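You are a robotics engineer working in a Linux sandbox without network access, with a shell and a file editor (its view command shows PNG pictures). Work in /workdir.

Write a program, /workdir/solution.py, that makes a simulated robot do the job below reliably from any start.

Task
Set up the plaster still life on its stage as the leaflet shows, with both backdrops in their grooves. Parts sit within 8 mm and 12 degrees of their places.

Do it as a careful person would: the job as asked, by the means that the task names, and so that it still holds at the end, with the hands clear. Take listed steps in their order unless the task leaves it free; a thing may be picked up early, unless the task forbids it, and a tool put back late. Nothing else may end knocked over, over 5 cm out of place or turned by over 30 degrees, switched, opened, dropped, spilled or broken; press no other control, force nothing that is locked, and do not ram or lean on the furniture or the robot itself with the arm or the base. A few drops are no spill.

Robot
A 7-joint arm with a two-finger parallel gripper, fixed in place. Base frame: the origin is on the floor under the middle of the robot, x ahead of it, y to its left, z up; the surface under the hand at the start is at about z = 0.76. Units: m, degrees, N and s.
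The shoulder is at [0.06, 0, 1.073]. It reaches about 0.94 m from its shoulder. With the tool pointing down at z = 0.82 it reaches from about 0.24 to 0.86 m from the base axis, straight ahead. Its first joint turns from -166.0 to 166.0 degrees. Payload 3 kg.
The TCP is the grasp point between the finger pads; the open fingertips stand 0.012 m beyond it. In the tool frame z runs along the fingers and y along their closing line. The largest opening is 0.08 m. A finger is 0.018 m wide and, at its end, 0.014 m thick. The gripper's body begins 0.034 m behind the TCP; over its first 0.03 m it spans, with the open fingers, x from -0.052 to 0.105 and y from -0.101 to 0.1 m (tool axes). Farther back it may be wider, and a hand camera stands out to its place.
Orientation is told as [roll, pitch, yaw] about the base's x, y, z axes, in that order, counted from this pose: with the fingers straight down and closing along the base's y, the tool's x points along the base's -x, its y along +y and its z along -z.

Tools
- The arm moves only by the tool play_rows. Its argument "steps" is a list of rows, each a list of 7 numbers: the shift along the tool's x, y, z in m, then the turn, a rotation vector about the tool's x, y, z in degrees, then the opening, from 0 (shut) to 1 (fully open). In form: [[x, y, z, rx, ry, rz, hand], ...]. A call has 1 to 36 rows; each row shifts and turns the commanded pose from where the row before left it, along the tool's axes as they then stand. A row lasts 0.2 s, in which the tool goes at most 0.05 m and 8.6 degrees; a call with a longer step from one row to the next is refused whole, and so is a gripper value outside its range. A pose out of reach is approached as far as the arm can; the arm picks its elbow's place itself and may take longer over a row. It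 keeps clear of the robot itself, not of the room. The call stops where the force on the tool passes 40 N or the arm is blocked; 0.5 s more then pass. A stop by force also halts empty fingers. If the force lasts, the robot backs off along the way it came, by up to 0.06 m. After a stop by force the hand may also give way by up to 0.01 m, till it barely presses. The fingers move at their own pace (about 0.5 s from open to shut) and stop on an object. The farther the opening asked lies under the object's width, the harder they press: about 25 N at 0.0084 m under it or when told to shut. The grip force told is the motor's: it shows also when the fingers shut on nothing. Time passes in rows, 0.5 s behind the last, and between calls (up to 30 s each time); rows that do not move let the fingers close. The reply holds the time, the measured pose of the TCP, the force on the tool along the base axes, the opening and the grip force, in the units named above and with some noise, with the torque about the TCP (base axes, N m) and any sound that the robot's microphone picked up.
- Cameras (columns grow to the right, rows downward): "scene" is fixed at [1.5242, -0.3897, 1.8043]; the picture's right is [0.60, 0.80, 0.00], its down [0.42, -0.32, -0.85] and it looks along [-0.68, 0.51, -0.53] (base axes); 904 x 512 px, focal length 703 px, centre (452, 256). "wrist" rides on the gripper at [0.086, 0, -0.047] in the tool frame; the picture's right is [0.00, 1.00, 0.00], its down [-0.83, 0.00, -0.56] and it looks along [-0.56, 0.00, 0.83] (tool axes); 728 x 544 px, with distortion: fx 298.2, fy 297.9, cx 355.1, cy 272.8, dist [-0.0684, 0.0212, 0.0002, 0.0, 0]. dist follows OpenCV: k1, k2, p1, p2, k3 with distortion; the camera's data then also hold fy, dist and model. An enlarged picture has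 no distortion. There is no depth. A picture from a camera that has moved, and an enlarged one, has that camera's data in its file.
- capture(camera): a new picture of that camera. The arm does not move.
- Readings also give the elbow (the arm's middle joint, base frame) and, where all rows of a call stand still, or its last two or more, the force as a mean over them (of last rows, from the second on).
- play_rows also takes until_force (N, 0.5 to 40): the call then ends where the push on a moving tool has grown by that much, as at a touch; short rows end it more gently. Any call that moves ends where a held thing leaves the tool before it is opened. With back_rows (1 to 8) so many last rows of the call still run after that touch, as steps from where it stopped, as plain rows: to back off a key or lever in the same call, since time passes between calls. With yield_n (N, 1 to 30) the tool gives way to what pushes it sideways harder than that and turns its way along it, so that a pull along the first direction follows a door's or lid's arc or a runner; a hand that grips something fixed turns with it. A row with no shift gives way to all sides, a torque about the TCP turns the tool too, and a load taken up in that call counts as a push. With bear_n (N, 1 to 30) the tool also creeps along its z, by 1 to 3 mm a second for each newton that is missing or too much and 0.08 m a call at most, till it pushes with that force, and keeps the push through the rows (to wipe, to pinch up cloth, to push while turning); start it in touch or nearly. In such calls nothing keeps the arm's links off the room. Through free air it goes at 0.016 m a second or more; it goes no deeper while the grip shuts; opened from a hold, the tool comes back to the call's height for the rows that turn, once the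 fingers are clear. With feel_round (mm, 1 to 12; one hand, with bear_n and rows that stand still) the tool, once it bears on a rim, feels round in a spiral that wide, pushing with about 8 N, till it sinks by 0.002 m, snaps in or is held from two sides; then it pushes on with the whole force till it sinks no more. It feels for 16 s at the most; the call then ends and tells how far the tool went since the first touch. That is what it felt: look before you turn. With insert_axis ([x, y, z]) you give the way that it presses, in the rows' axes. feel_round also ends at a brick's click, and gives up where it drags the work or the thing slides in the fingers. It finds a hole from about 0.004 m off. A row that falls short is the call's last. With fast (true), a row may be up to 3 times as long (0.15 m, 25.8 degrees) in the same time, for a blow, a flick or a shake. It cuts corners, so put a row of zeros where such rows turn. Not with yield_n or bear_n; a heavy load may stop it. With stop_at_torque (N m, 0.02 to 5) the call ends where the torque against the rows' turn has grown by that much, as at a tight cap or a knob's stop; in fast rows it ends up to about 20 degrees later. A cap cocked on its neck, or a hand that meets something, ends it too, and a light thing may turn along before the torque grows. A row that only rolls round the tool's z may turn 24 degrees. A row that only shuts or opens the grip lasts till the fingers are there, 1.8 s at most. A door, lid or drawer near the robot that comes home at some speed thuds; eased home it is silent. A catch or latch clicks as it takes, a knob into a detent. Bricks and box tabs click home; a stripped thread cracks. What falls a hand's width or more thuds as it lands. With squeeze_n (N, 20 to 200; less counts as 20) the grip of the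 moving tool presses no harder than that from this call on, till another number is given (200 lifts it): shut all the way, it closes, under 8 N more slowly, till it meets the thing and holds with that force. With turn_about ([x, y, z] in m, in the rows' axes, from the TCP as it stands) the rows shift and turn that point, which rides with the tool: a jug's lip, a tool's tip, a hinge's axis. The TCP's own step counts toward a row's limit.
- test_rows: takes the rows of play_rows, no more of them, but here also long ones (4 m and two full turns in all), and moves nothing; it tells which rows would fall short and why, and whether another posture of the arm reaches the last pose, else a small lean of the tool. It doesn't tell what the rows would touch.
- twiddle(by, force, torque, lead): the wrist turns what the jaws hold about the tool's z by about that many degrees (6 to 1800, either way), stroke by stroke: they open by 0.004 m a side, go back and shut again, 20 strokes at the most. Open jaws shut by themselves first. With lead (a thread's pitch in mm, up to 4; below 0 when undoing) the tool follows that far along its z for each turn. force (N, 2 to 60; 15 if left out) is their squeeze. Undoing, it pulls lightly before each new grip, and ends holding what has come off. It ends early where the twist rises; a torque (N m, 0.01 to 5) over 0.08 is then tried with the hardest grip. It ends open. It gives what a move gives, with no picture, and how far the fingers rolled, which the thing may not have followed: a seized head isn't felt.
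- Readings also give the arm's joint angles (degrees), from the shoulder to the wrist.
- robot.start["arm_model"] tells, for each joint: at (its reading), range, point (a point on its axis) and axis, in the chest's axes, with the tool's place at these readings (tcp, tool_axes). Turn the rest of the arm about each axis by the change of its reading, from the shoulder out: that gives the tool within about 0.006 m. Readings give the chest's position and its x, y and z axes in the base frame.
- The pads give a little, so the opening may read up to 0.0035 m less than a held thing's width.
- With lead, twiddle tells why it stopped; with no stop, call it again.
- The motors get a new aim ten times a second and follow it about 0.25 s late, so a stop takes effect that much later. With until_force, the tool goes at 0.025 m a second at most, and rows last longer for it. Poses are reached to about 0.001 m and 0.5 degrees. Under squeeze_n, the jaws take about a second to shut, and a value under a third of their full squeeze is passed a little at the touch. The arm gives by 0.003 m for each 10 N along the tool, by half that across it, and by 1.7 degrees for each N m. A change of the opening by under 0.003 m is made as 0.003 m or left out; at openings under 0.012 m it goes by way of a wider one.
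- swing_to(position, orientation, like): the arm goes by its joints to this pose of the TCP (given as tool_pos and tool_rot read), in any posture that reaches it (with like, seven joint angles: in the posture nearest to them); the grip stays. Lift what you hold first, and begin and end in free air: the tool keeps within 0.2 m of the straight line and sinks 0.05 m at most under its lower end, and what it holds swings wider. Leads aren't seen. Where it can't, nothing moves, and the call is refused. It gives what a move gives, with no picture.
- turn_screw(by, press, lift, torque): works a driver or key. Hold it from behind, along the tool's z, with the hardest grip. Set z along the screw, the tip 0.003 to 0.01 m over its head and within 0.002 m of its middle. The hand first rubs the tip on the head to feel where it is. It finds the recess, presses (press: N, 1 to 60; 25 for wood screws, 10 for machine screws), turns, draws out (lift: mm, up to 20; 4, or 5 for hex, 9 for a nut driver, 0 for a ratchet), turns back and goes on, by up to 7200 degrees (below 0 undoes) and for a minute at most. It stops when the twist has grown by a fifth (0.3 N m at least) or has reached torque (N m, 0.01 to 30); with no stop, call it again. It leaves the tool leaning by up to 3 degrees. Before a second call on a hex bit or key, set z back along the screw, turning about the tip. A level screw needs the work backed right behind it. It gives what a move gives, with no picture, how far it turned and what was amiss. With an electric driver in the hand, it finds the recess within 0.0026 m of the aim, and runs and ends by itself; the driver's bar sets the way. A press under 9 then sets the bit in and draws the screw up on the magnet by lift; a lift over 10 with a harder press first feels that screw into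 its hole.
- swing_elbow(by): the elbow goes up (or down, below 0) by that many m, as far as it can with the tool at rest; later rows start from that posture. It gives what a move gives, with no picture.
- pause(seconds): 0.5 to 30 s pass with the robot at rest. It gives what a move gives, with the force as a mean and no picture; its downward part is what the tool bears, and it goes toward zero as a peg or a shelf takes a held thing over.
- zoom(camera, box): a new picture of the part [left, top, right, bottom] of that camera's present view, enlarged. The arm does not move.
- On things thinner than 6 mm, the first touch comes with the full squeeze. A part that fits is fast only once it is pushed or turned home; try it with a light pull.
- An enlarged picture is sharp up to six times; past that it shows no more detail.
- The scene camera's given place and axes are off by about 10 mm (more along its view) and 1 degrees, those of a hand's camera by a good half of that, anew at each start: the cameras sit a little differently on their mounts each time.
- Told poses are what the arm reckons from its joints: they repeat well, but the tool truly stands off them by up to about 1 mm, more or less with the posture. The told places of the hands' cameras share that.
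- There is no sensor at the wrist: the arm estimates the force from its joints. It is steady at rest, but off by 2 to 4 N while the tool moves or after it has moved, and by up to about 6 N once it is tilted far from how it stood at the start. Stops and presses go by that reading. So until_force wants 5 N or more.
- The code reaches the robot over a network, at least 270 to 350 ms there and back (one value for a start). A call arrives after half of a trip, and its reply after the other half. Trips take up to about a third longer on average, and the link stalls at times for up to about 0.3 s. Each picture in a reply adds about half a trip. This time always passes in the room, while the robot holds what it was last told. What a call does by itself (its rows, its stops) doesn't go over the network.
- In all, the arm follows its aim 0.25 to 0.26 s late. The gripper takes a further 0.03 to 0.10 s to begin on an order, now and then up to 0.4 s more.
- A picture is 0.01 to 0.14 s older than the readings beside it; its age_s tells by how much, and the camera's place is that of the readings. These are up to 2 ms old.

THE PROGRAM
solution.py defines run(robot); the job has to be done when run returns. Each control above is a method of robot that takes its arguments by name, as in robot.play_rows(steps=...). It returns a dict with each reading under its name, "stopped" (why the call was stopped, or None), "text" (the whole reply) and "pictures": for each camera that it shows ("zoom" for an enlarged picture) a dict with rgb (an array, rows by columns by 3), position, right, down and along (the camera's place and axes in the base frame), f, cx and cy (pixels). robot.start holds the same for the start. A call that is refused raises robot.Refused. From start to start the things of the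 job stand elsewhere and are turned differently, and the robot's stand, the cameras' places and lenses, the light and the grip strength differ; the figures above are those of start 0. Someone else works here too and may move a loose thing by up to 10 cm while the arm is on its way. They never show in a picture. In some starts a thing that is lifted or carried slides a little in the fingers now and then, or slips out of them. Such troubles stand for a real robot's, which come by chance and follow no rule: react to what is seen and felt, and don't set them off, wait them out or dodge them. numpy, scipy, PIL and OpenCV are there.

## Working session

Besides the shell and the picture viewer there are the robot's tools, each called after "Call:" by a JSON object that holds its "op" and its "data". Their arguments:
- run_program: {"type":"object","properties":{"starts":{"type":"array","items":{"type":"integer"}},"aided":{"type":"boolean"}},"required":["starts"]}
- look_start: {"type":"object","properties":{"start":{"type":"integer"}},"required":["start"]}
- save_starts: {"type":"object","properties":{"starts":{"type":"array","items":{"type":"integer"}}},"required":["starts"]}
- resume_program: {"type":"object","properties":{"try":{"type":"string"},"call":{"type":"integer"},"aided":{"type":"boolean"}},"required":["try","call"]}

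Start 0 reads:
time_s: 0.0
tool_pos: [0.0993, 0.3696, 1.1046]
tool_rot: [0.0, 0.0, 0.3]
ft_force: [0.0, 0.0, 0.0]
ft_torque: [0.0, 0.0, 0.0]
finger_gap: 0.08
grip_force: 0.1
joint angles: [75.2, -33.2, 7.7, 145.5, 4.5, 67.6, 79.7]
elbow: [0.023, -0.0989, 1.382]
chest position: [0.0, 0.0003, 1.0733]
chest axes: [[1.0, 0.0, 0.0], [0.0, 1.0, 0.0], [0.0, 0.0, 1.0]]
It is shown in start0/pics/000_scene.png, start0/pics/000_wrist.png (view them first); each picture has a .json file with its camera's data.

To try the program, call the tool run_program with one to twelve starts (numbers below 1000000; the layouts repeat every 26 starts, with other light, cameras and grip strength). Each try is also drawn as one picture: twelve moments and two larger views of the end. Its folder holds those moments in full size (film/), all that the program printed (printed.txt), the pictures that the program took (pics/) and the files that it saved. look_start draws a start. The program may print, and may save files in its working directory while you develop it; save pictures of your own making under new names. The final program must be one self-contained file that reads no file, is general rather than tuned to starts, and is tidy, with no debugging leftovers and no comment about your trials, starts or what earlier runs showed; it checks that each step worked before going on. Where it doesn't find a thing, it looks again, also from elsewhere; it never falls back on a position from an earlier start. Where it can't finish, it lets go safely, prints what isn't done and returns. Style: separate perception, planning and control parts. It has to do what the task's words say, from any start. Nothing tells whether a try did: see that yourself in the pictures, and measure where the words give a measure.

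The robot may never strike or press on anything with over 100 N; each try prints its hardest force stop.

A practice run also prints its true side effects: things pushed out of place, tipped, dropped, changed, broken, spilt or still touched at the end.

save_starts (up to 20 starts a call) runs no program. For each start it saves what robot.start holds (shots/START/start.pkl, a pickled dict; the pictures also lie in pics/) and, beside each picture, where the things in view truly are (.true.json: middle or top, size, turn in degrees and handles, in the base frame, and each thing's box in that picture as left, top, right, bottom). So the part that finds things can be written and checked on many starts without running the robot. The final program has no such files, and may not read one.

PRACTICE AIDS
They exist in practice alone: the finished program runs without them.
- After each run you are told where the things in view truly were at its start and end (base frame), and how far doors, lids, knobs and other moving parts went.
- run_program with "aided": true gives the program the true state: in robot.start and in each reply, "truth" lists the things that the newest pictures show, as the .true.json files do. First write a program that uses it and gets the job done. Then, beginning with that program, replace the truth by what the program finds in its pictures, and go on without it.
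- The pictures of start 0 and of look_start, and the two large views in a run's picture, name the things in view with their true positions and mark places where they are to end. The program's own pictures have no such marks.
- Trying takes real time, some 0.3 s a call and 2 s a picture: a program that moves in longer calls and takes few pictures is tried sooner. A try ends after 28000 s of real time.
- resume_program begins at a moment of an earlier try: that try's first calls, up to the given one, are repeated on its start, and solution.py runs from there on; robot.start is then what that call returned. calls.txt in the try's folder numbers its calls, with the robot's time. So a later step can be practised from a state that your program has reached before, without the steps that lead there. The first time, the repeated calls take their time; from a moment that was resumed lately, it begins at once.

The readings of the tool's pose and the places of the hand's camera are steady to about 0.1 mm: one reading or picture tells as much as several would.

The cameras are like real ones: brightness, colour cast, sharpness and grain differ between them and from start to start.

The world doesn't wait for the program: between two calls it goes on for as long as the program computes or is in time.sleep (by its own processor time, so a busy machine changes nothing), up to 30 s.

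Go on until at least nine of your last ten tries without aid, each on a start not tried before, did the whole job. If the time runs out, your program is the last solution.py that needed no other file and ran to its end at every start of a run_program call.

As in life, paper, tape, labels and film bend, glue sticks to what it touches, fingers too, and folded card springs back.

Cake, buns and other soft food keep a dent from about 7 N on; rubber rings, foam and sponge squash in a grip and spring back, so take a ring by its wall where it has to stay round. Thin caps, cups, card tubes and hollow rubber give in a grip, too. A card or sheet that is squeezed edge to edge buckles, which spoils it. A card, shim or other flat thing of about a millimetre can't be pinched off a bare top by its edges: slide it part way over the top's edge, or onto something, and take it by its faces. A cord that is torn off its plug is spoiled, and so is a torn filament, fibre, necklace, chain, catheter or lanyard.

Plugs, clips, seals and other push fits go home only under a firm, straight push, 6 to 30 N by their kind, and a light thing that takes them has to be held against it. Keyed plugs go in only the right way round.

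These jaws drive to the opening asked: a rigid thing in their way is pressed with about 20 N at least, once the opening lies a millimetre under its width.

```bash
cd /workdir && ls -laR . | head -50 && cat start0/pics/*.json && nproc && free -g && python3 -c "import cv2, scipy, numpy; print(cv2.__version__, scipy.__version__, numpy.__version__)"; python3 --version
```

```text
.:
total 16
drwxr-xr-x  4 agent agent 4096 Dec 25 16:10 .
drwxr-xr-x 22 root  root  4096 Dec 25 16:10 ..
drwxr-xr-x  2 agent agent 4096 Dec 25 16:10 pics
drwxr-xr-x  3 agent agent 4096 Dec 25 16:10 start0

./pics:
total 8
drwxr-xr-x 2 agent agent 4096 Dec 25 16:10 .
drwxr-xr-x 4 agent agent 4096 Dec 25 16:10 ..

./start0:
total 12
drwxr-xr-x 3 agent agent 4096 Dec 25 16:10 .
drwxr-xr-x 4 agent agent 4096 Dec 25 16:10 ..
drwxr-xr-x 2 agent agent 4096 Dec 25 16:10 pics

./start0/pics:
total 1280
drwxr-xr-x 2 agent agent   4096 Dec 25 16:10 .
drwxr-xr-x 3 agent agent   4096 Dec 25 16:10 ..
-rw-r--r-- 1 agent agent    198 Jan  1  1970 000_scene.json
-rw-r--r-- 1 agent agent 748485 Jan  1  1970 000_scene.png
-rw-r--r-- 1 agent agent    268 Jan  1  1970 000_wrist.json
-rw-r--r-- 1 agent agent 541505 Jan  1  1970 000_wrist.png
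{"position": [1.5242, -0.3897, 1.8043], "right": [0.6003, 0.7998, 0.0], "down": [0.4222, -0.3169, -0.8493], "along": [-0.6792, 0.5099, -0.5279], "f": 703.4, "cx": 452.0, "cy": 256.0, "age_s": 0.074}{"position": [0.0133, 0.3707, 1.1494], "right": [-0.005, 1.0, -0.0008], "down": [0.826, 0.0046, 0.5637], "along": [0.5637, 0.0022, -0.826], "f": 298.2, "cx": 355.1, "cy": 272.8, "fy": 297.9, "dist": [-0.0684, 0.0212, 0.0002, 0.0, 0], "model": "radial", "age_s": 0.041}2
               total        used        free      shared  buff/cache   available
Mem:               3           0           3           0           0           3
Swap:              0           0           0
4.12.0 1.16.1 2.3.5
Python 3.13.15
```

View /workdir/start0/pics/000_scene.png

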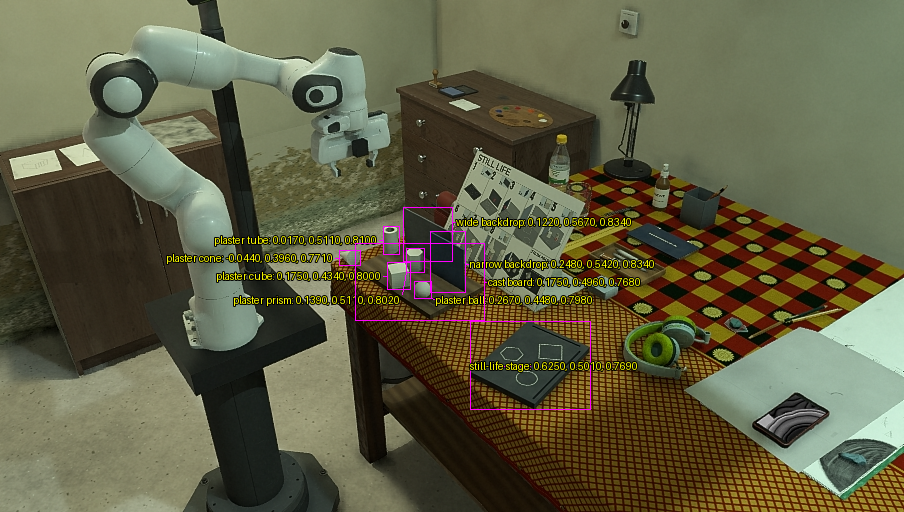

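View /workdir/start0/pics/000_wrist.png

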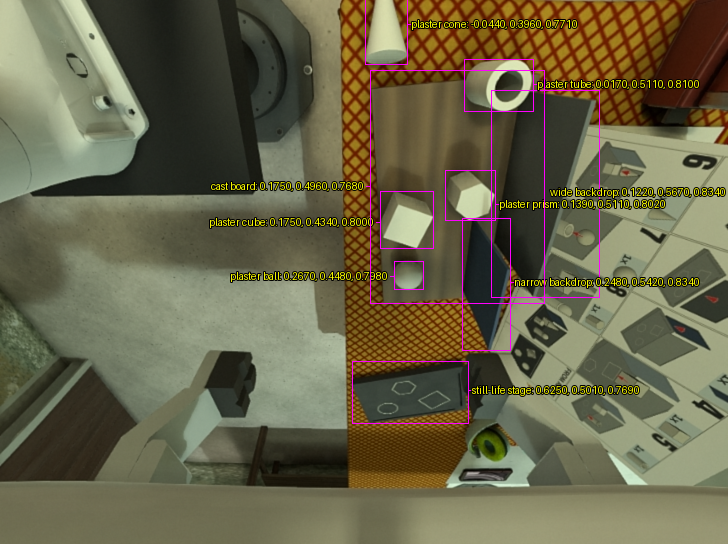

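Call:
{"op": "save_starts", "data": {"starts": [0,1,2,3,4,5,6,7,8,9,10,11,12]}}

```text
shots/0: start.pkl, pics/000_scene.true.json, pics/000_wrist.true.json
shots/1: start.pkl, pics/000_scene.true.json, pics/000_wrist.true.json
shots/2: start.pkl, pics/000_scene.true.json, pics/000_wrist.true.json
shots/3: start.pkl, pics/000_scene.true.json, pics/000_wrist.true.json
shots/4: start.pkl, pics/000_scene.true.json, pics/000_wrist.true.json
shots/5: start.pkl, pics/000_scene.true.json, pics/000_wrist.true.json
shots/6: start.pkl, pics/000_scene.true.json, pics/000_wrist.true.json
shots/7: start.pkl, pics/000_scene.true.json, pics/000_wrist.true.json
shots/8: start.pkl, pics/000_scene.true.json, pics/000_wrist.true.json
shots/9: start.pkl, pics/000_scene.true.json, pics/000_wrist.true.json
shots/10: start.pkl, pics/000_scene.true.json, pics/000_wrist.true.json
shots/11: start.pkl, pics/000_scene.true.json, pics/000_wrist.true.json
shots/12: start.pkl, pics/000_scene.true.json, pics/000_wrist.true.json
```

Call:
{"op": "look_start", "data": {"start": 1}}

```text
time_s: 0.0
tool_pos: [0.4005, 0.3162, 1.105]
tool_rot: [0.0, -0.1, 0.1]
ft_force: [0.0, 0.0, 0.0]
ft_torque: [0.0, 0.0, 0.0]
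finger_gap: 0.0799
grip_force: 0.0
joint angles: [41.2, -15.7, 1.5, 130.8, 0.4, 64.9, 42.4]
elbow: [0.0541, -0.0032, 1.4]
chest position: [-0.0, 0.0, 1.0731]
chest axes: [[1.0, 0.0, 0.0], [0.0, 1.0, 0.0], [0.0, 0.0, 1.0]]
pictures: runs/002_start1/pics/000_scene.png, runs/002_start1/pics/000_wrist.png
```

Call:
{"op": "save_starts", "data": {"starts": [13,14,15,16,17,18,19,20,21,22,23,24,25]}}

```text
shots/13: start.pkl, pics/000_scene.true.json, pics/000_wrist.true.json
shots/14: start.pkl, pics/000_scene.true.json, pics/000_wrist.true.json
shots/15: start.pkl, pics/000_scene.true.json, pics/000_wrist.true.json
shots/16: start.pkl, pics/000_scene.true.json, pics/000_wrist.true.json
shots/17: start.pkl, pics/000_scene.true.json, pics/000_wrist.true.json
shots/18: start.pkl, pics/000_scene.true.json, pics/000_wrist.true.json
shots/19: start.pkl, pics/000_scene.true.json, pics/000_wrist.true.json
shots/20: start.pkl, pics/000_scene.true.json, pics/000_wrist.true.json
shots/21: start.pkl, pics/000_scene.true.json, pics/000_wrist.true.json
shots/22: start.pkl, pics/000_scene.true.json, pics/000_wrist.true.json
shots/23: start.pkl, pics/000_scene.true.json, pics/000_wrist.true.json
shots/24: start.pkl, pics/000_scene.true.json, pics/000_wrist.true.json
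shots/25: start.pkl, pics/000_scene.true.json, pics/000_wrist.true.json
```

```bash
cd /workdir && ls -R shots/0 runs && cat shots/0/pics/000_scene.true.json; echo; cat shots/0/pics/000_wrist.true.json; python3 -c "
import pickle
d=pickle.load(open('shots/0/start.pkl','rb'))
for k,v in d.items():
    if k=='pictures':
        for c,p in v.items(): print(c,{a:(b.shape if a=='rgb' else b) for a,b in p.items()})
    else: print(k,v)
"
```

```text
runs:
002_start1

runs/002_start1:
pics

runs/002_start1/pics:
000_scene.json
000_scene.png
000_wrist.json
000_wrist.png

shots/0:
pics
start.pkl

shots/0/pics:
000_scene.json
000_scene.png
000_scene.true.json
000_wrist.json
000_wrist.png
000_wrist.true.json
{"time_s": 0.0, "things": [{"name": "still-life stage", "centre": [0.625, 0.501, 0.769], "size": [0.24, 0.17, 0.018], "yaw": -75.0, "tilt": 0, "foot_top_z": [0.76, 0.778], "box": [470, 321, 590, 409]}, {"name": "wide backdrop", "centre": [0.122, 0.567, 0.834], "size": [0.2, 0.004, 0.14], "yaw": 6.0, "tilt": 2, "foot_top_z": [0.764, 0.904], "box": [403, 207, 452, 261]}, {"name": "narrow backdrop", "centre": [0.248, 0.542, 0.834], "size": [0.13, 0.004, 0.14], "yaw": 6.0, "tilt": 1, "foot_top_z": [0.764, 0.904], "box": [430, 231, 465, 292]}, {"name": "plaster cube", "centre": [0.175, 0.434, 0.8], "size": [0.048, 0.048, 0.048], "yaw": -19.0, "tilt": 0, "foot_top_z": [0.776, 0.824], "box": [387, 262, 410, 289]}, {"name": "plaster tube", "centre": [0.017, 0.511, 0.81], "size": [0.042, 0.042, 0.068], "yaw": 66.0, "tilt": 0, "foot_top_z": [0.776, 0.844], "box": [383, 226, 399, 254]}, {"name": "plaster cone", "centre": [-0.044, 0.396, 0.771], "size": [0.044, 0.044, 0.08], "yaw": 87.0, "tilt": 105, "foot_top_z": [0.732, 0.81], "box": [339, 250, 360, 265]}, {"name": "plaster ball", "centre":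 [0.267, 0.448, 0.798], "size": [0.044, 0.044, 0.044], "yaw": 104.0, "tilt": 0, "foot_top_z": [0.776, 0.82], "box": [414, 281, 431, 298]}, {"name": "plaster prism", "centre": [0.139, 0.511, 0.802], "size": [0.048, 0.042, 0.052], "yaw": -5.0, "tilt": 0, "foot_top_z": [0.776, 0.828], "box": [406, 248, 424, 272]}, {"name": "cast board", "centre": [0.175, 0.496, 0.768], "size": [0.32, 0.19, 0.016], "yaw": 6.0, "tilt": 0, "foot_top_z": [0.76, 0.776], "box": [355, 243, 484, 320]}]}
{"time_s": 0.0, "things": [{"name": "still-life stage", "centre": [0.625, 0.501, 0.769], "size": [0.24, 0.17, 0.018], "yaw": -75.0, "tilt": 0, "foot_top_z": [0.76, 0.778], "box": [352, 361, 468, 423]}, {"name": "wide backdrop", "centre": [0.122, 0.567, 0.834], "size": [0.2, 0.004, 0.14], "yaw": 6.0, "tilt": 2, "foot_top_z": [0.764, 0.904], "box": [491, 90, 599, 297]}, {"name": "narrow backdrop", "centre": [0.248, 0.542, 0.834], "size": [0.13, 0.004, 0.14], "yaw": 6.0, "tilt": 1, "foot_top_z": [0.764, 0.904], "box": [462, 218, 510, 350]}, {"name": "plaster cube", "centre": [0.175, 0.434, 0.8], "size": [0.048, 0.048, 0.048], "yaw": -19.0, "tilt": 0, "foot_top_z": [0.776, 0.824], "box": [380, 191, 433, 248]}, {"name": "plaster tube", "centre": [0.017, 0.511, 0.81], "size": [0.042, 0.042, 0.068], "yaw": 66.0, "tilt": 0, "foot_top_z": [0.776, 0.844], "box": [464, 59, 533, 111]}, {"name": "plaster cone", "centre": [-0.044, 0.396, 0.771], "size": [0.044, 0.044, 0.08], "yaw": 87.0, "tilt": 105, "foot_top_z": [0.732, 0.81], "box": [365, -10, 407, 64]}, {"name": "plaster ball", "centre": [0.267, 0.448, 0.798], "size": [0.044, 0.044, 0.044], "yaw": 104.0, "tilt": 0, "foot_top_z": [0.776, 0.82], "box": [394, 261, 423, 289]}, {"name": "plaster prism", "centre": [0.139, 0.511, 0.802], "size": [0.048, 0.042, 0.052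], "yaw": -5.0, "tilt": 0, "foot_top_z": [0.776, 0.828], "box": [445, 170, 495, 220]}, {"name": "cast board", "centre": [0.175, 0.496, 0.768], "size": [0.32, 0.19, 0.016], "yaw": 6.0, "tilt": 0, "foot_top_z": [0.76, 0.776], "box": [370, 70, 544, 303]}]}stopped None
text time_s: 0.0
tool_pos: [0.0993, 0.3696, 1.1046]
tool_rot: [0.0, 0.0, 0.3]
ft_force: [0.0, 0.0, 0.0]
ft_torque: [0.0, 0.0, 0.0]
finger_gap: 0.08
grip_force: 0.1
joint angles: [75.2, -33.2, 7.7, 145.5, 4.5, 67.6, 79.7]
elbow: [0.023, -0.0989, 1.382]
chest position: [0.0, 0.0003, 1.0733]
chest axes: [[1.0, 0.0, 0.0], [0.0, 1.0, 0.0], [0.0, 0.0, 1.0]]
time_s 0.0
tool_pos [0.0993, 0.3696, 1.1046]
tool_rot [0.0, 0.0, 0.3]
ft_force [0.0, 0.0, 0.0]
ft_torque [0.0, 0.0, 0.0]
finger_gap 0.08
grip_force 0.1
joint angles [75.2, -33.2, 7.7, 145.5, 4.5, 67.6, 79.7]
elbow [0.023, -0.0989, 1.382]
chest position [0.0, 0.0003, 1.0733]
chest axes [[1.0, 0.0, 0.0], [0.0, 1.0, 0.0], [0.0, 0.0, 1.0]]
scene {'position': array([ 1.5242, -0.3897,  1.8043]), 'right': array([0.6003, 0.7998, 0.    ]), 'down': array([ 0.4222, -0.3169, -0.8493]), 'along': array([-0.6792,  0.5099, -0.5279]), 'f': 703.4, 'cx': 452.0, 'cy': 256.0, 'age_s': 0.074, 'rgb': (512, 904, 3)}
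wrist {'position': array([0.0133, 0.3707, 1.1494]), 'right': array([-5.e-03,  1.e+00, -8.e-04]), 'down': array([0.826 , 0.0046, 0.5637]), 'along': array([ 0.5637,  0.0022, -0.826 ]), 'f': 298.2, 'cx': 355.1, 'cy': 272.8, 'fy': 297.9, 'dist': array([-0.0684,  0.0212,  0.0002,  0.    ,  0.    ]), 'model': 'radial', 'age_s': 0.041, 'rgb': (544, 728, 3)}
arm_model {'at': [75.22, -33.24, 7.68, 145.49, 4.5, 67.58, 79.68], 'range': [[-164.0, 164.0], [-99.0, 99.0], [-164.0, 164.0], [6.0, 174.0], [-164.0, 164.0], [-33.0, 179.0], [-209.0, 119.0]], 'point': [[0.06, 0.0, 0.0], [0.06, 0.0, 0.0], [0.0158, -0.1675, 0.2643], [0.0226, -0.0985, 0.3091], [0.0838, 0.283, 0.2386], [0.0838, 0.283, 0.2386], [0.0992, 0.3696, 0.1316]], 'axis': [[0.0, 0.0, 1.0], [-0.9669, 0.2551, 0.0], [-0.1398, -0.53, 0.8364], [-0.9868, 0.1447, -0.0733], [0.1618, 0.9101, -0.3815], [-0.9846, 0.1747, -0.0007], [0.0007, -0.0002, -1.0]], 'slides': [False, False, False, False, False, False, False], 'tcp': [0.0993, 0.3696, 0.0316], 'tool_axes': [[-1.0, -0.0045, -0.0007], [-0.0045, 1.0, -0.0002], [0.0007, -0.0002, -1.0]]}
```

View /workdir/runs/002_start1/pics/000_scene.png

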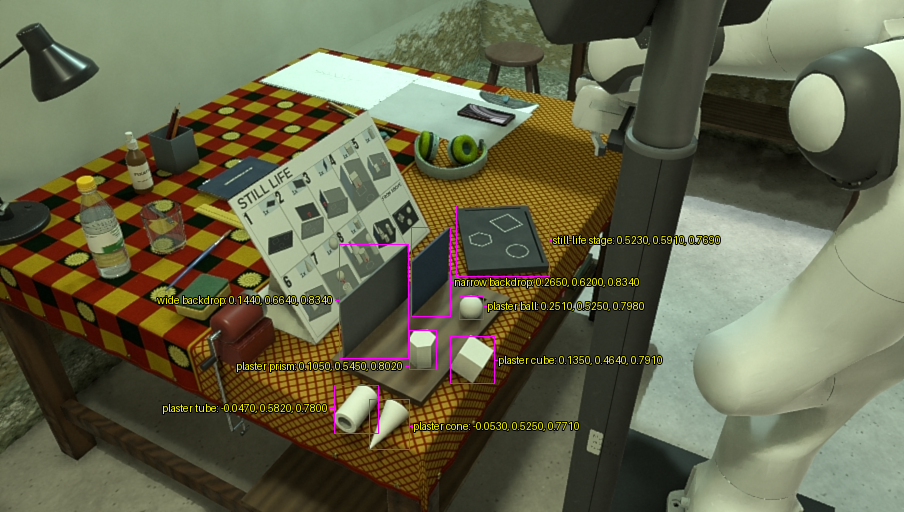

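View /workdir/runs/002_start1/pics/000_wrist.png

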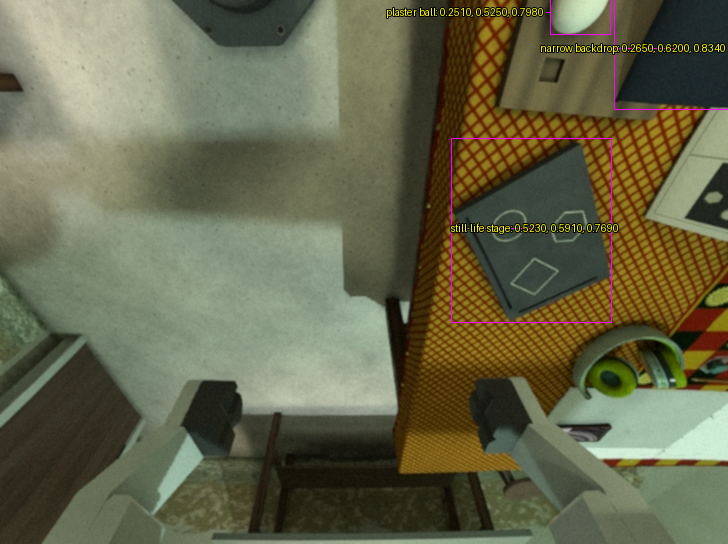

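```bash
cd /workdir && python3 -c "
import pickle, json, numpy as np
for s in range(26):
    d=pickle.load(open(f'shots/{s}/start.pkl','rb'))
    th={}
    for c in ['scene','wrist']:
        for t in json.load(open(f'shots/{s}/pics/000_{c}.true.json'))['things']: th[t['name']]=t
    print('START',s,d['tool_pos'],d['tool_rot'],'scene',d['scene']['position'],d['scene']['f'],d['scene']['rgb'].shape,d['wrist']['rgb'].shape, d['wrist']['f'], d['chest position'])
    for n,t in sorted(th.items()): print('   ',n.ljust(18),t['centre'],t['size'],t['yaw'],t['tilt'])
"
```

```text
Traceback (most recent call last):
  File "<string>", line 8, in <module>
    print('START',s,d['tool_pos'],d['tool_rot'],'scene',d['scene']['position'],d['scene']['f'],d['scene']['rgb'].shape,d['wrist']['rgb'].shape, d['wrist']['f'], d['chest position'])
                                                        ~^^^^^^^^^
KeyError: 'scene'
```

```bash
cd /workdir && mkdir -p dev && python3 -c "
import cv2, numpy as np
for k in range(0,26,9):
    ims=[cv2.resize(cv2.imread(f'shots/{s}/pics/000_scene.png'),(660,374),interpolation=cv2.INTER_AREA) for s in range(k,min(k+9,26))]
    for i,im in enumerate(ims): cv2.putText(im,str(k+i),(5,25),0,0.9,(0,255,255),2)
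    while len(ims)<9: ims.append(np.zeros_like(ims[0]))
    cv2.imwrite(f'dev/scenes{k}.png',np.vstack([np.hstack(ims[i:i+3]) for i in (0,3,6)]))
"
```

```text
(no output)
```

```bash
cd /workdir && python3 -c "
import pickle, json, numpy as np
for s in range(26):
    d=pickle.load(open(f'shots/{s}/start.pkl','rb'))
    th={}
    for c in ['scene','wrist']:
        for t in json.load(open(f'shots/{s}/pics/000_{c}.true.json'))['things']: th[t['name']]=t
    p=d['pictures']
    print('START',s,d['tool_pos'],'scene',p['scene']['position'],p['scene']['f'],p['wrist']['f'])
    for n,t in sorted(th.items()): print('   ',n.split()[-1 if 'back' not in n else 0],*t['centre'],'|',*t['size'],'|',int(t['yaw']),t['tilt'])
"
```

```text
START 0 [0.0993, 0.3696, 1.1046] scene [ 1.5242 -0.3897  1.8043] 703.4 298.2
    board 0.175 0.496 0.768 | 0.32 0.19 0.016 | 6 0
    narrow 0.248 0.542 0.834 | 0.13 0.004 0.14 | 6 1
    ball 0.267 0.448 0.798 | 0.044 0.044 0.044 | 104 0
    cone -0.044 0.396 0.771 | 0.044 0.044 0.08 | 87 105
    cube 0.175 0.434 0.8 | 0.048 0.048 0.048 | -19 0
    prism 0.139 0.511 0.802 | 0.048 0.042 0.052 | -5 0
    tube 0.017 0.511 0.81 | 0.042 0.042 0.068 | 66 0
    stage 0.625 0.501 0.769 | 0.24 0.17 0.018 | -75 0
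    wide 0.122 0.567 0.834 | 0.2 0.004 0.14 | 6 2
START 1 [0.4005, 0.3162, 1.105] scene [-0.6586  0.0787  1.6588] 703.4 298.2
    narrow 0.265 0.62 0.834 | 0.13 0.004 0.14 | -3 1
    ball 0.251 0.525 0.798 | 0.044 0.044 0.044 | -122 0
    cone -0.053 0.525 0.771 | 0.044 0.044 0.08 | 28 105
    cube 0.135 0.464 0.791 | 0.048 0.048 0.048 | 93 22
    prism 0.105 0.545 0.802 | 0.048 0.042 0.052 | 128 0
    tube -0.047 0.582 0.78 | 0.042 0.042 0.068 | 92 90
    stage 0.523 0.591 0.769 | 0.24 0.17 0.018 | -146 0
    wide 0.144 0.664 0.834 | 0.2 0.004 0.14 | -3 2
START 2 [-0.0039, 0.4518, 1.077] scene [1.2574 0.0393 2.0264] 703.4 298.2
    board -0.017 0.654 0.768 | 0.32 0.19 0.016 | -4 0
    narrow 0.063 0.688 0.834 | 0.13 0.004 0.14 | -4 1
    ball 0.1 0.599 0.795 | 0.044 0.044 0.044 | -4 0
    cone -0.049 0.67 0.816 | 0.044 0.044 0.08 | 169 0
    cube -0.013 0.533 0.792 | 0.048 0.048 0.048 | -103 25
    prism -0.156 0.67 0.802 | 0.048 0.042 0.052 | 96 0
    tube 0.128 0.736 0.81 | 0.042 0.042 0.068 | 69 0
    stage 0.44 0.637 0.769 | 0.24 0.17 0.018 | -89 0
    wide -0.057 0.733 0.834 | 0.2 0.004 0.14 | -4 1
START 3 [-0.1543, 0.4592, 1.1013] scene [0.781  0.1087 1.5234] 703.4 298.2
    narrow 0.242 0.656 0.834 | 0.13 0.004 0.14 | -5 1
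    ball 0.384 0.583 0.782 | 0.044 0.044 0.044 | -154 139
    cone 0.032 0.55 0.816 | 0.044 0.044 0.08 | -129 0
    cube 0.117 0.575 0.8 | 0.048 0.048 0.048 | -5 0
    prism 0.187 0.543 0.802 | 0.048 0.042 0.052 | -125 0
    tube -0.044 0.664 0.78 | 0.042 0.042 0.068 | -95 90
    stage 0.517 0.643 0.769 | 0.24 0.17 0.018 | 11 0
    wide 0.123 0.704 0.834 | 0.2 0.004 0.14 | -5 1
START 4 [0.164, 0.5265, 1.0612] scene [-0.9637 -0.1447  1.9664] 703.4 298.2
    board 0.019 0.622 0.768 | 0.32 0.19 0.016 | 0 0
    narrow 0.097 0.66 0.834 | 0.13 0.004 0.14 | 0 1
    ball 0.25 0.614 0.782 | 0.044 0.044 0.044 | 84 153
    cone 0.108 0.491 0.805 | 0.044 0.044 0.08 | -177 22
    cube -0.022 0.538 0.8 | 0.048 0.048 0.048 | -4 0
    prism -0.198 0.521 0.781 | 0.048 0.042 0.052 | -71 90
    tube 0.212 0.485 0.78 | 0.042 0.042 0.068 | 41 90
    leaflet 0.118 0.84 0.893 | 0.42 0.193 0.265 | 0 0
    stage 0.404 0.604 0.769 | 0.24 0.17 0.018 | -173 0
    wide -0.026 0.698 0.834 | 0.2 0.004 0.14 | 0 1
START 5 [0.0085, 0.4546, 1.0169] scene [1.0838 0.3201 1.3654] 635.2 298.2
    board 0.22 0.605 0.768 | 0.32 0.19 0.016 | 0 0
    narrow 0.298 0.643 0.834 | 0.13 0.004 0.14 | 0 1
    ball 0.325 0.545 0.798 | 0.044 0.044 0.044 | -92 0
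    cone 0.087 0.553 0.816 | 0.044 0.044 0.08 | -33 0
    cube 0.18 0.553 0.8 | 0.048 0.048 0.048 | 0 0
    prism 0.25 0.532 0.802 | 0.048 0.042 0.052 | -119 0
    tube 0.072 0.627 0.81 | 0.042 0.042 0.068 | 86 0
    stage 0.577 0.605 0.769 | 0.24 0.17 0.018 | 175 0
    wide 0.175 0.681 0.834 | 0.2 0.004 0.14 | 0 2
START 6 [0.5428, -0.0078, 1.0632] scene [-0.1668  0.2965  1.4656] 703.4 298.2
    narrow 0.505 0.29 0.834 | 0.13 0.004 0.14 | -46 2
    ball 0.45 0.256 0.798 | 0.044 0.044 0.044 | 123 0
    cone 0.287 0.379 0.816 | 0.044 0.044 0.08 | 71 0
    cube 0.4 0.328 0.8 | 0.048 0.048 0.048 | -128 0
    prism 0.334 0.191 0.781 | 0.048 0.042 0.052 | 135 90
    tube 0.349 0.412 0.81 | 0.042 0.042 0.068 | -46 0
    stage 0.636 0.064 0.769 | 0.24 0.17 0.018 | -129 0
    wide 0.446 0.404 0.834 | 0.2 0.004 0.14 | -46 2
START 7 [0.1785, 0.4008, 1.0931] scene [0.7847 0.0879 1.5332] 703.4 298.2
    board 0.163 0.609 0.768 | 0.32 0.19 0.016 | -4 0
    narrow 0.244 0.642 0.834 | 0.13 0.004 0.14 | -4 1
    ball 0.274 0.54 0.798 | 0.044 0.044 0.044 | -91 0
    cone 0.008 0.494 0.806 | 0.044 0.044 0.08 | 100 25
    cube 0.059 0.631 0.8 | 0.048 0.048 0.048 | 113 0
    prism 0.193 0.528 0.802 | 0.048 0.042 0.052 | 60 0
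    tube 0.312 0.724 0.796 | 0.042 0.042 0.068 | 68 55
    stage 0.54 0.624 0.769 | 0.24 0.17 0.018 | 9 0
    wide 0.124 0.689 0.834 | 0.2 0.004 0.14 | -4 2
START 8 [0.4553, -0.1182, 1.0744] scene [-0.0172  0.3519  1.6275] 546.9 298.2
    narrow 0.512 0.365 0.834 | 0.13 0.004 0.14 | -45 2
    ball 0.489 0.266 0.798 | 0.044 0.044 0.044 | 150 0
    cone 0.26 0.386 0.805 | 0.044 0.044 0.08 | -167 26
    cube 0.408 0.332 0.8 | 0.048 0.048 0.048 | 116 0
    prism 0.434 0.168 0.781 | 0.048 0.042 0.052 | 136 90
    tube 0.385 0.459 0.81 | 0.042 0.042 0.068 | 152 0
    stage 0.711 0.096 0.769 | 0.24 0.17 0.018 | -51 0
    wide 0.452 0.48 0.834 | 0.2 0.004 0.14 | -45 1
START 9 [0.154, 0.355, 1.014] scene [ 0.624  -0.4666  1.5492] 656.7 298.2
    board 0.499 0.303 0.768 | 0.32 0.19 0.016 | -48 0
    narrow 0.579 0.27 0.834 | 0.13 0.004 0.14 | -48 2
    ball 0.408 0.264 0.798 | 0.044 0.044 0.044 | 175 0
    cone 0.315 0.318 0.805 | 0.044 0.044 0.08 | 138 24
    cube 0.486 0.346 0.8 | 0.048 0.048 0.048 | 33 0
    prism 0.497 0.245 0.802 | 0.048 0.042 0.052 | -48 0
    tube 0.37 0.495 0.78 | 0.042 0.042 0.068 | 42 90
    stage 0.702 0.054 0.769 | 0.24 0.17 0.018 | -29 0
    wide 0.525 0.387 0.834 | 0.2 0.004 0.14 | -48 2
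START 10 [0.3375, 0.4464, 1.0873] scene [0.8486 0.0367 1.4849] 703.4 298.2
    board 0.22 0.528 0.768 | 0.32 0.19 0.016 | -3 0
    narrow 0.3 0.562 0.834 | 0.13 0.004 0.14 | -3 2
    ball 0.162 0.555 0.798 | 0.044 0.044 0.044 | 39 0
    cone 0.07 0.469 0.816 | 0.044 0.044 0.08 | 73 0
    cube 0.154 0.444 0.8 | 0.048 0.048 0.048 | 27 0
    prism 0.287 0.502 0.802 | 0.048 0.042 0.052 | -146 0
    tube 0.066 0.565 0.81 | 0.042 0.042 0.068 | 166 0
    leaflet 0.318 0.79 0.893 | 0.42 0.193 0.265 | 0 0
    stage 0.603 0.556 0.769 | 0.24 0.17 0.018 | -5 0
    wide 0.179 0.606 0.834 | 0.2 0.004 0.14 | -3 2
START 11 [0.4054, 0.1697, 1.0286] scene [0.0125 0.1719 2.1016] 703.4 298.2
    board 0.407 0.378 0.768 | 0.32 0.19 0.016 | -45 0
    narrow 0.489 0.35 0.834 | 0.13 0.004 0.14 | -45 1
    ball 0.533 0.191 0.782 | 0.044 0.044 0.044 | -100 123
    cone 0.315 0.398 0.816 | 0.044 0.044 0.08 | 133 0
    cube 0.269 0.547 0.784 | 0.048 0.048 0.048 | -33 90
    prism 0.378 0.28 0.802 | 0.048 0.042 0.052 | 37 0
    tube 0.561 0.341 0.81 | 0.042 0.042 0.068 | 120 0
    leaflet 0.642 0.475 0.893 | 0.42 0.193 0.265 | -45 0
    stage 0.655 0.095 0.769 | 0.24 0.17 0.018 | 118 0
    wide 0.429 0.464 0.834 | 0.2 0.004 0.14 | -45 1
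START 12 [0.4597, 0.1488, 1.0312] scene [-0.0688  0.5758  1.508 ] 572.4 298.2
    board 0.447 0.418 0.768 | 0.32 0.19 0.016 | -46 0
    narrow 0.529 0.388 0.834 | 0.13 0.004 0.14 | -46 1
    ball 0.476 0.283 0.798 | 0.044 0.044 0.044 | 8 0
    cone 0.289 0.4 0.805 | 0.044 0.044 0.08 | -40 26
    cube 0.397 0.416 0.8 | 0.048 0.048 0.048 | 79 0
    prism 0.447 0.36 0.802 | 0.048 0.042 0.052 | -46 0
    tube 0.348 0.53 0.81 | 0.042 0.042 0.068 | -11 0
    stage 0.767 0.114 0.769 | 0.24 0.17 0.018 | -43 0
    wide 0.471 0.503 0.834 | 0.2 0.004 0.14 | -46 1
START 13 [0.4329, 0.2179, 1.0561] scene [1.2639 0.0418 1.6141] 703.4 298.2
    narrow 0.299 0.64 0.834 | 0.13 0.004 0.14 | 1 1
    ball 0.378 0.538 0.798 | 0.044 0.044 0.044 | -176 0
    cone 0.099 0.568 0.816 | 0.044 0.044 0.08 | -30 0
    cube 0.307 0.57 0.8 | 0.048 0.048 0.048 | 169 0
    prism 0.338 0.693 0.802 | 0.048 0.042 0.052 | 148 0
    tube 0.117 0.635 0.81 | 0.042 0.042 0.068 | -169 0
    stage 0.554 0.593 0.769 | 0.24 0.17 0.018 | -7 0
    wide 0.175 0.677 0.834 | 0.2 0.004 0.14 | 1 1
START 14 [0.059, 0.3901, 1.005] scene [1.1319 0.0414 1.7141] 703.4 298.2
    board 0.145 0.531 0.768 | 0.32 0.19 0.016 | 2 0
    narrow 0.222 0.572 0.834 | 0.13 0.004 0.14 | 2 1
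    ball 0.259 0.521 0.798 | 0.044 0.044 0.044 | 27 0
    cone 0.19 0.514 0.816 | 0.044 0.044 0.08 | -168 0
    cube 0.215 0.444 0.8 | 0.048 0.048 0.048 | -94 0
    prism 0.281 0.624 0.802 | 0.048 0.042 0.052 | -120 0
    tube 0.123 0.452 0.81 | 0.042 0.042 0.068 | 109 0
    stage 0.511 0.542 0.769 | 0.24 0.17 0.018 | -177 0
    wide 0.098 0.606 0.834 | 0.2 0.004 0.14 | 2 2
START 15 [0.372, 0.4003, 1.0446] scene [ 0.4904 -0.4011  1.6062] 703.4 298.2
    board 0.376 0.365 0.768 | 0.32 0.19 0.016 | -42 0
    narrow 0.459 0.342 0.834 | 0.13 0.004 0.14 | -42 2
    ball 0.3 0.343 0.798 | 0.044 0.044 0.044 | 117 0
    cone 0.345 0.412 0.816 | 0.044 0.044 0.08 | 60 0
    cube 0.332 0.248 0.794 | 0.048 0.048 0.048 | -180 19
    prism 0.205 0.406 0.802 | 0.048 0.042 0.052 | -59 0
    tube 0.509 0.204 0.781 | 0.042 0.042 0.068 | 48 90Traceback (most recent call last):
  File "<string>", line 10, in <module>
    for n,t in sorted(th.items()): print('   ',n.split()[-1 if 'back' not in n else 0],*t['centre'],'|',*t['size'],'|',int(t['yaw']),t['tilt'])
                                                                                                         ~^^^^^^^^
KeyError: 'size'
```

View /workdir/dev/scenes0.png

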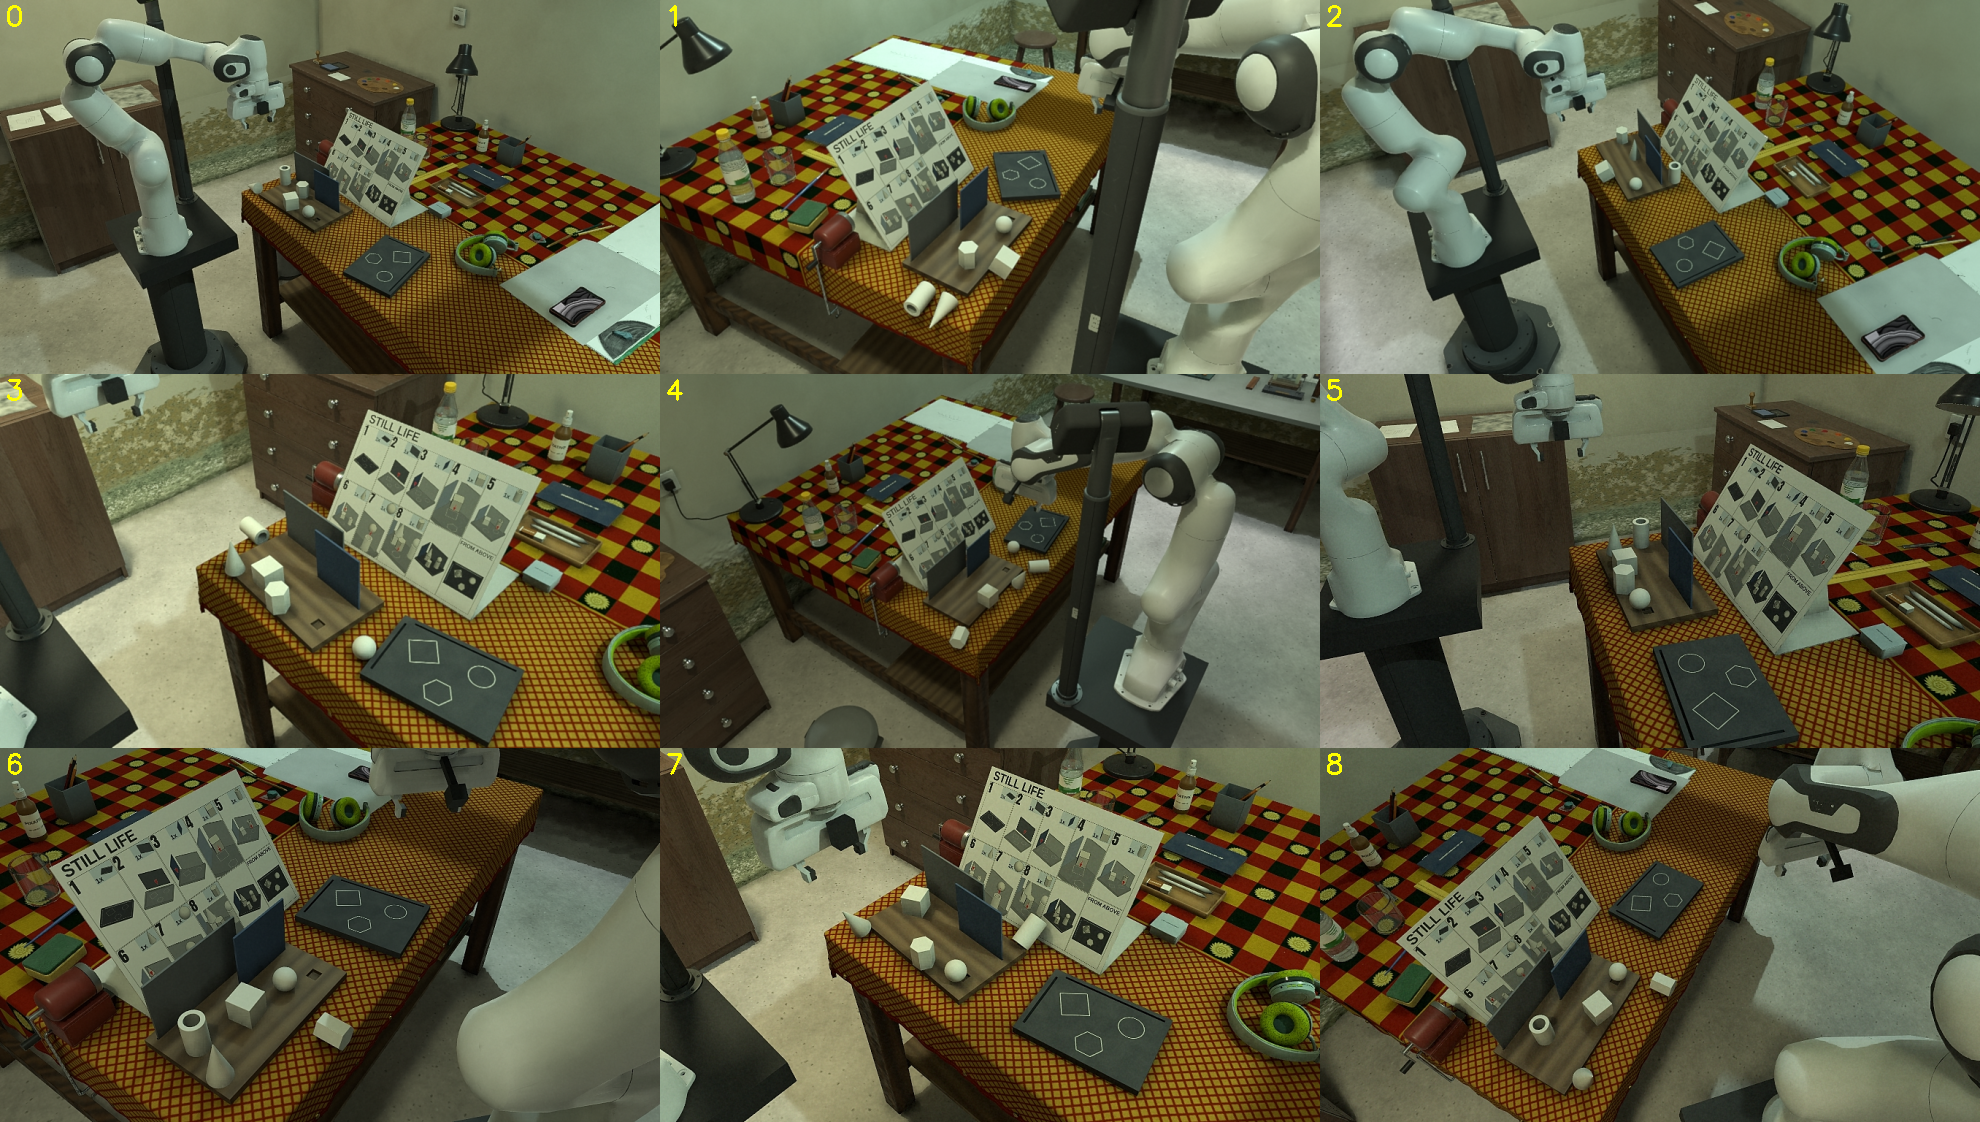

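```bash
cd /workdir && python3 -c "
import pickle, json, numpy as np
for s in range(15,26):
    d=pickle.load(open(f'shots/{s}/start.pkl','rb'))
    th={}
    for c in ['scene','wrist']:
        for t in json.load(open(f'shots/{s}/pics/000_{c}.true.json'))['things']: th[t['name']]=t
    p=d['pictures']
    print('START',s,d['tool_pos'],'scene',p['scene']['position'],p['scene']['f'],p['wrist']['f'])
    for n,t in sorted(th.items()):
        if 'size' not in t: print('   ',t); continue
        print('   ',n.split()[-1 if 'back' not in n else 0],*t['centre'],'|',int(t['yaw']),t['tilt'])
"
```

```text
START 15 [0.372, 0.4003, 1.0446] scene [ 0.4904 -0.4011  1.6062] 703.4 298.2
    board 0.376 0.365 0.768 | -42 0
    narrow 0.459 0.342 0.834 | -42 2
    ball 0.3 0.343 0.798 | 117 0
    cone 0.345 0.412 0.816 | 60 0
    cube 0.332 0.248 0.794 | -180 19
    prism 0.205 0.406 0.802 | -59 0
    tube 0.509 0.204 0.781 | 48 90
    {'name': 'sharpener crank', 'centre': [0.363, 0.698, 0.811], 'handles': [[0.355, 0.706, 0.798]], 'moves': 'turns', 'axis': [0.71, -0.71, 0.0], 'pivot': [0.373, 0.687, 0.838], 'now': 0.0, 'shut_open': [0.0, 360.0], 'box': [645, 147, 701, 204]}
    tray 0.425 0.635 0.783 | -45 0
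    leaflet 0.606 0.44 0.893 | -45 0
    stage 0.644 0.083 0.769 | 149 0
    wide 0.393 0.452 0.834 | -42 1
START 16 [0.3628, 0.322, 1.0341] scene [-0.68   -0.1235  2.1031] 703.4 298.2
    narrow 0.153 0.605 0.834 | 0 2
    ball 0.227 0.476 0.798 | -14 0
    cone -0.047 0.475 0.816 | 56 0
    cube 0.205 0.557 0.8 | -172 0
    prism 0.135 0.417 0.781 | -12 90
    tube 0.068 0.517 0.81 | 5 0
    stage 0.478 0.54 0.769 | -177 0
    wide 0.03 0.642 0.834 | 0 2
START 17 [0.1885, 0.4623, 1.0741] scene [ 1.2307e+00 -1.0000e-03  1.5246e+00] 703.4 298.2
    board 0.128 0.585 0.768 | -3 0
    narrow 0.207 0.62 0.834 | -3 1
    ball 0.245 0.532 0.795 | -3 0
    cone 0.077 0.623 0.816 | -172 0
    cube 0.085 0.535 0.8 | -3 0
    prism 0.171 0.513 0.802 | 171 0
    tube -0.012 0.536 0.81 | -116 0
    leaflet 0.218 0.84 0.893 | 0 0
    stage 0.481 0.588 0.769 | 31 0
    wide 0.086 0.664 0.834 | -3 1
START 18 [0.0501, 0.5237, 1.0093] scene [1.194  0.2118 1.583 ] 703.4 298.2
    board 0.134 0.693 0.768 | 6 0
    narrow 0.208 0.739 0.834 | 6 1
    ball 0.29 0.681 0.798 | -173 0
    cone 0.021 0.597 0.816 | -84 0
    cube 0.141 0.638 0.8 | 105 0
    prism 0.101 0.707 0.802 | 24 0
    tube 0.035 0.687 0.81 | -1 0
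    stage 0.48 0.685 0.769 | -167 0
    wide 0.082 0.764 0.834 | 6 2
START 19 [0.1659, 0.3375, 1.0322] scene [0.867  0.0894 1.6176] 664.4 298.2
    board 0.266 0.569 0.768 | 2 0
    narrow 0.343 0.609 0.834 | 2 1
    ball 0.134 0.402 0.782 | 8 131
    cone 0.207 0.4 0.771 | 12 105
    cube 0.227 0.579 0.8 | -102 0
    prism 0.302 0.487 0.802 | 20 0
    tube 0.148 0.578 0.81 | 2 0
    stage 0.653 0.541 0.769 | 14 0
    wide 0.219 0.644 0.834 | 2 1
START 20 [0.175, 0.388, 1.1028] scene [0.9406 0.0532 1.3783] 703.4 298.2
    board 0.116 0.558 0.768 | -8 0
    narrow 0.199 0.586 0.834 | -8 1
    ball 0.243 0.462 0.798 | 46 0
    cone 0.031 0.598 0.816 | -13 0
    cube 0.138 0.436 0.794 | -57 19
    prism 0.14 0.547 0.802 | -10 0
    tube 0.056 0.49 0.81 | 17 0
    stage 0.504 0.545 0.769 | -16 0
    wide 0.082 0.64 0.834 | -8 2
START 21 [0.1126, 0.379, 1.0545] scene [0.767  0.0532 1.5512] 703.4 298.2
    board 0.187 0.561 0.768 | -2 0
    narrow 0.266 0.597 0.834 | -2 2
    ball 0.304 0.644 0.798 | -55 0
    cone 0.135 0.583 0.816 | -107 0
    cube -0.006 0.479 0.791 | 104 21
    prism 0.335 0.435 0.793 | -90 22
    tube 0.213 0.481 0.81 | -128 0
    stage 0.556 0.54 0.769 | -92 0
    wide 0.144 0.639 0.834 | -2 2
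START 22 [-0.0411, 0.4351, 1.0141] scene [0.6518 0.169  1.5823] 703.4 298.2
    board 0.07 0.555 0.768 | 0 0
    narrow 0.148 0.593 0.834 | 0 2
    ball 0.174 0.675 0.782 | 117 79
    cone -0.062 0.427 0.805 | -50 23
    cube 0.114 0.431 0.792 | -24 27
    prism 0.139 0.539 0.802 | -125 0
    tube 0.032 0.54 0.81 | -79 0
    {'name': 'sharpener crank', 'centre': [-0.187, 0.8, 0.811], 'handles': [[-0.198, 0.8, 0.798]], 'moves': 'turns', 'axis': [1.0, 0.0, 0.0], 'pivot': [-0.172, 0.8, 0.838], 'now': 0.0, 'shut_open': [0.0, 360.0]}
    tray -0.099 0.8 0.783 | 0 0
    leaflet 0.168 0.79 0.893 | 0 0
    stage 0.402 0.541 0.769 | -158 0
    wide 0.025 0.631 0.834 | 0 2
START 23 [0.2934, 0.3865, 1.1068] scene [ 0.5294 -0.3817  1.5205] 637.7 298.2
    board 0.447 0.355 0.768 | -45 0
    narrow 0.53 0.326 0.834 | -45 1
    ball 0.511 0.223 0.798 | 152 0
    cone 0.276 0.293 0.771 | -41 105
    cube 0.344 0.252 0.784 | 133 90
    prism 0.391 0.424 0.802 | 31 0
    tube 0.301 0.52 0.78 | 45 91
    stage 0.626 0.086 0.769 | 137 0
    wide 0.47 0.44 0.834 | -45 1
START 24 [-0.1272, 0.4949, 1.0461] scene [0.9335 0.1395 1.9101] 703.4 298.2
    board 0.116 0.545 0.768 | -7 0
    narrow 0.198 0.574 0.834 | -7 2
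    ball 0.236 0.443 0.798 | -85 0
    cone -0.042 0.497 0.816 | 178 0
    cube 0.241 0.509 0.8 | 176 0
    prism 0.106 0.499 0.802 | -22 0
    tube 0.033 0.568 0.81 | 130 0
    {'name': 'sharpener crank', 'centre': [-0.137, 0.8, 0.811], 'handles': [[-0.148, 0.8, 0.798]], 'moves': 'turns', 'axis': [1.0, 0.0, 0.0], 'pivot': [-0.122, 0.8, 0.838], 'now': 0.0, 'shut_open': [0.0, 360.0], 'box': [652, 143, 717, 215]}
    stage 0.456 0.552 0.769 | 8 0
    wide 0.081 0.627 0.834 | -7 2
START 25 [0.3799, 0.2681, 1.0565] scene [-0.3128  0.3033  1.6208] 548.6 298.2
    narrow 0.155 0.651 0.834 | 0 2
    ball 0.339 0.699 0.782 | 89 94
    cone -0.098 0.491 0.805 | 175 26
    cube -0.059 0.594 0.8 | 57 0
    prism 0.186 0.467 0.781 | 2 90
    tube 0.102 0.598 0.81 | 153 0
    stage 0.466 0.601 0.769 | -159 0
    wide 0.032 0.689 0.834 | 0 1
```

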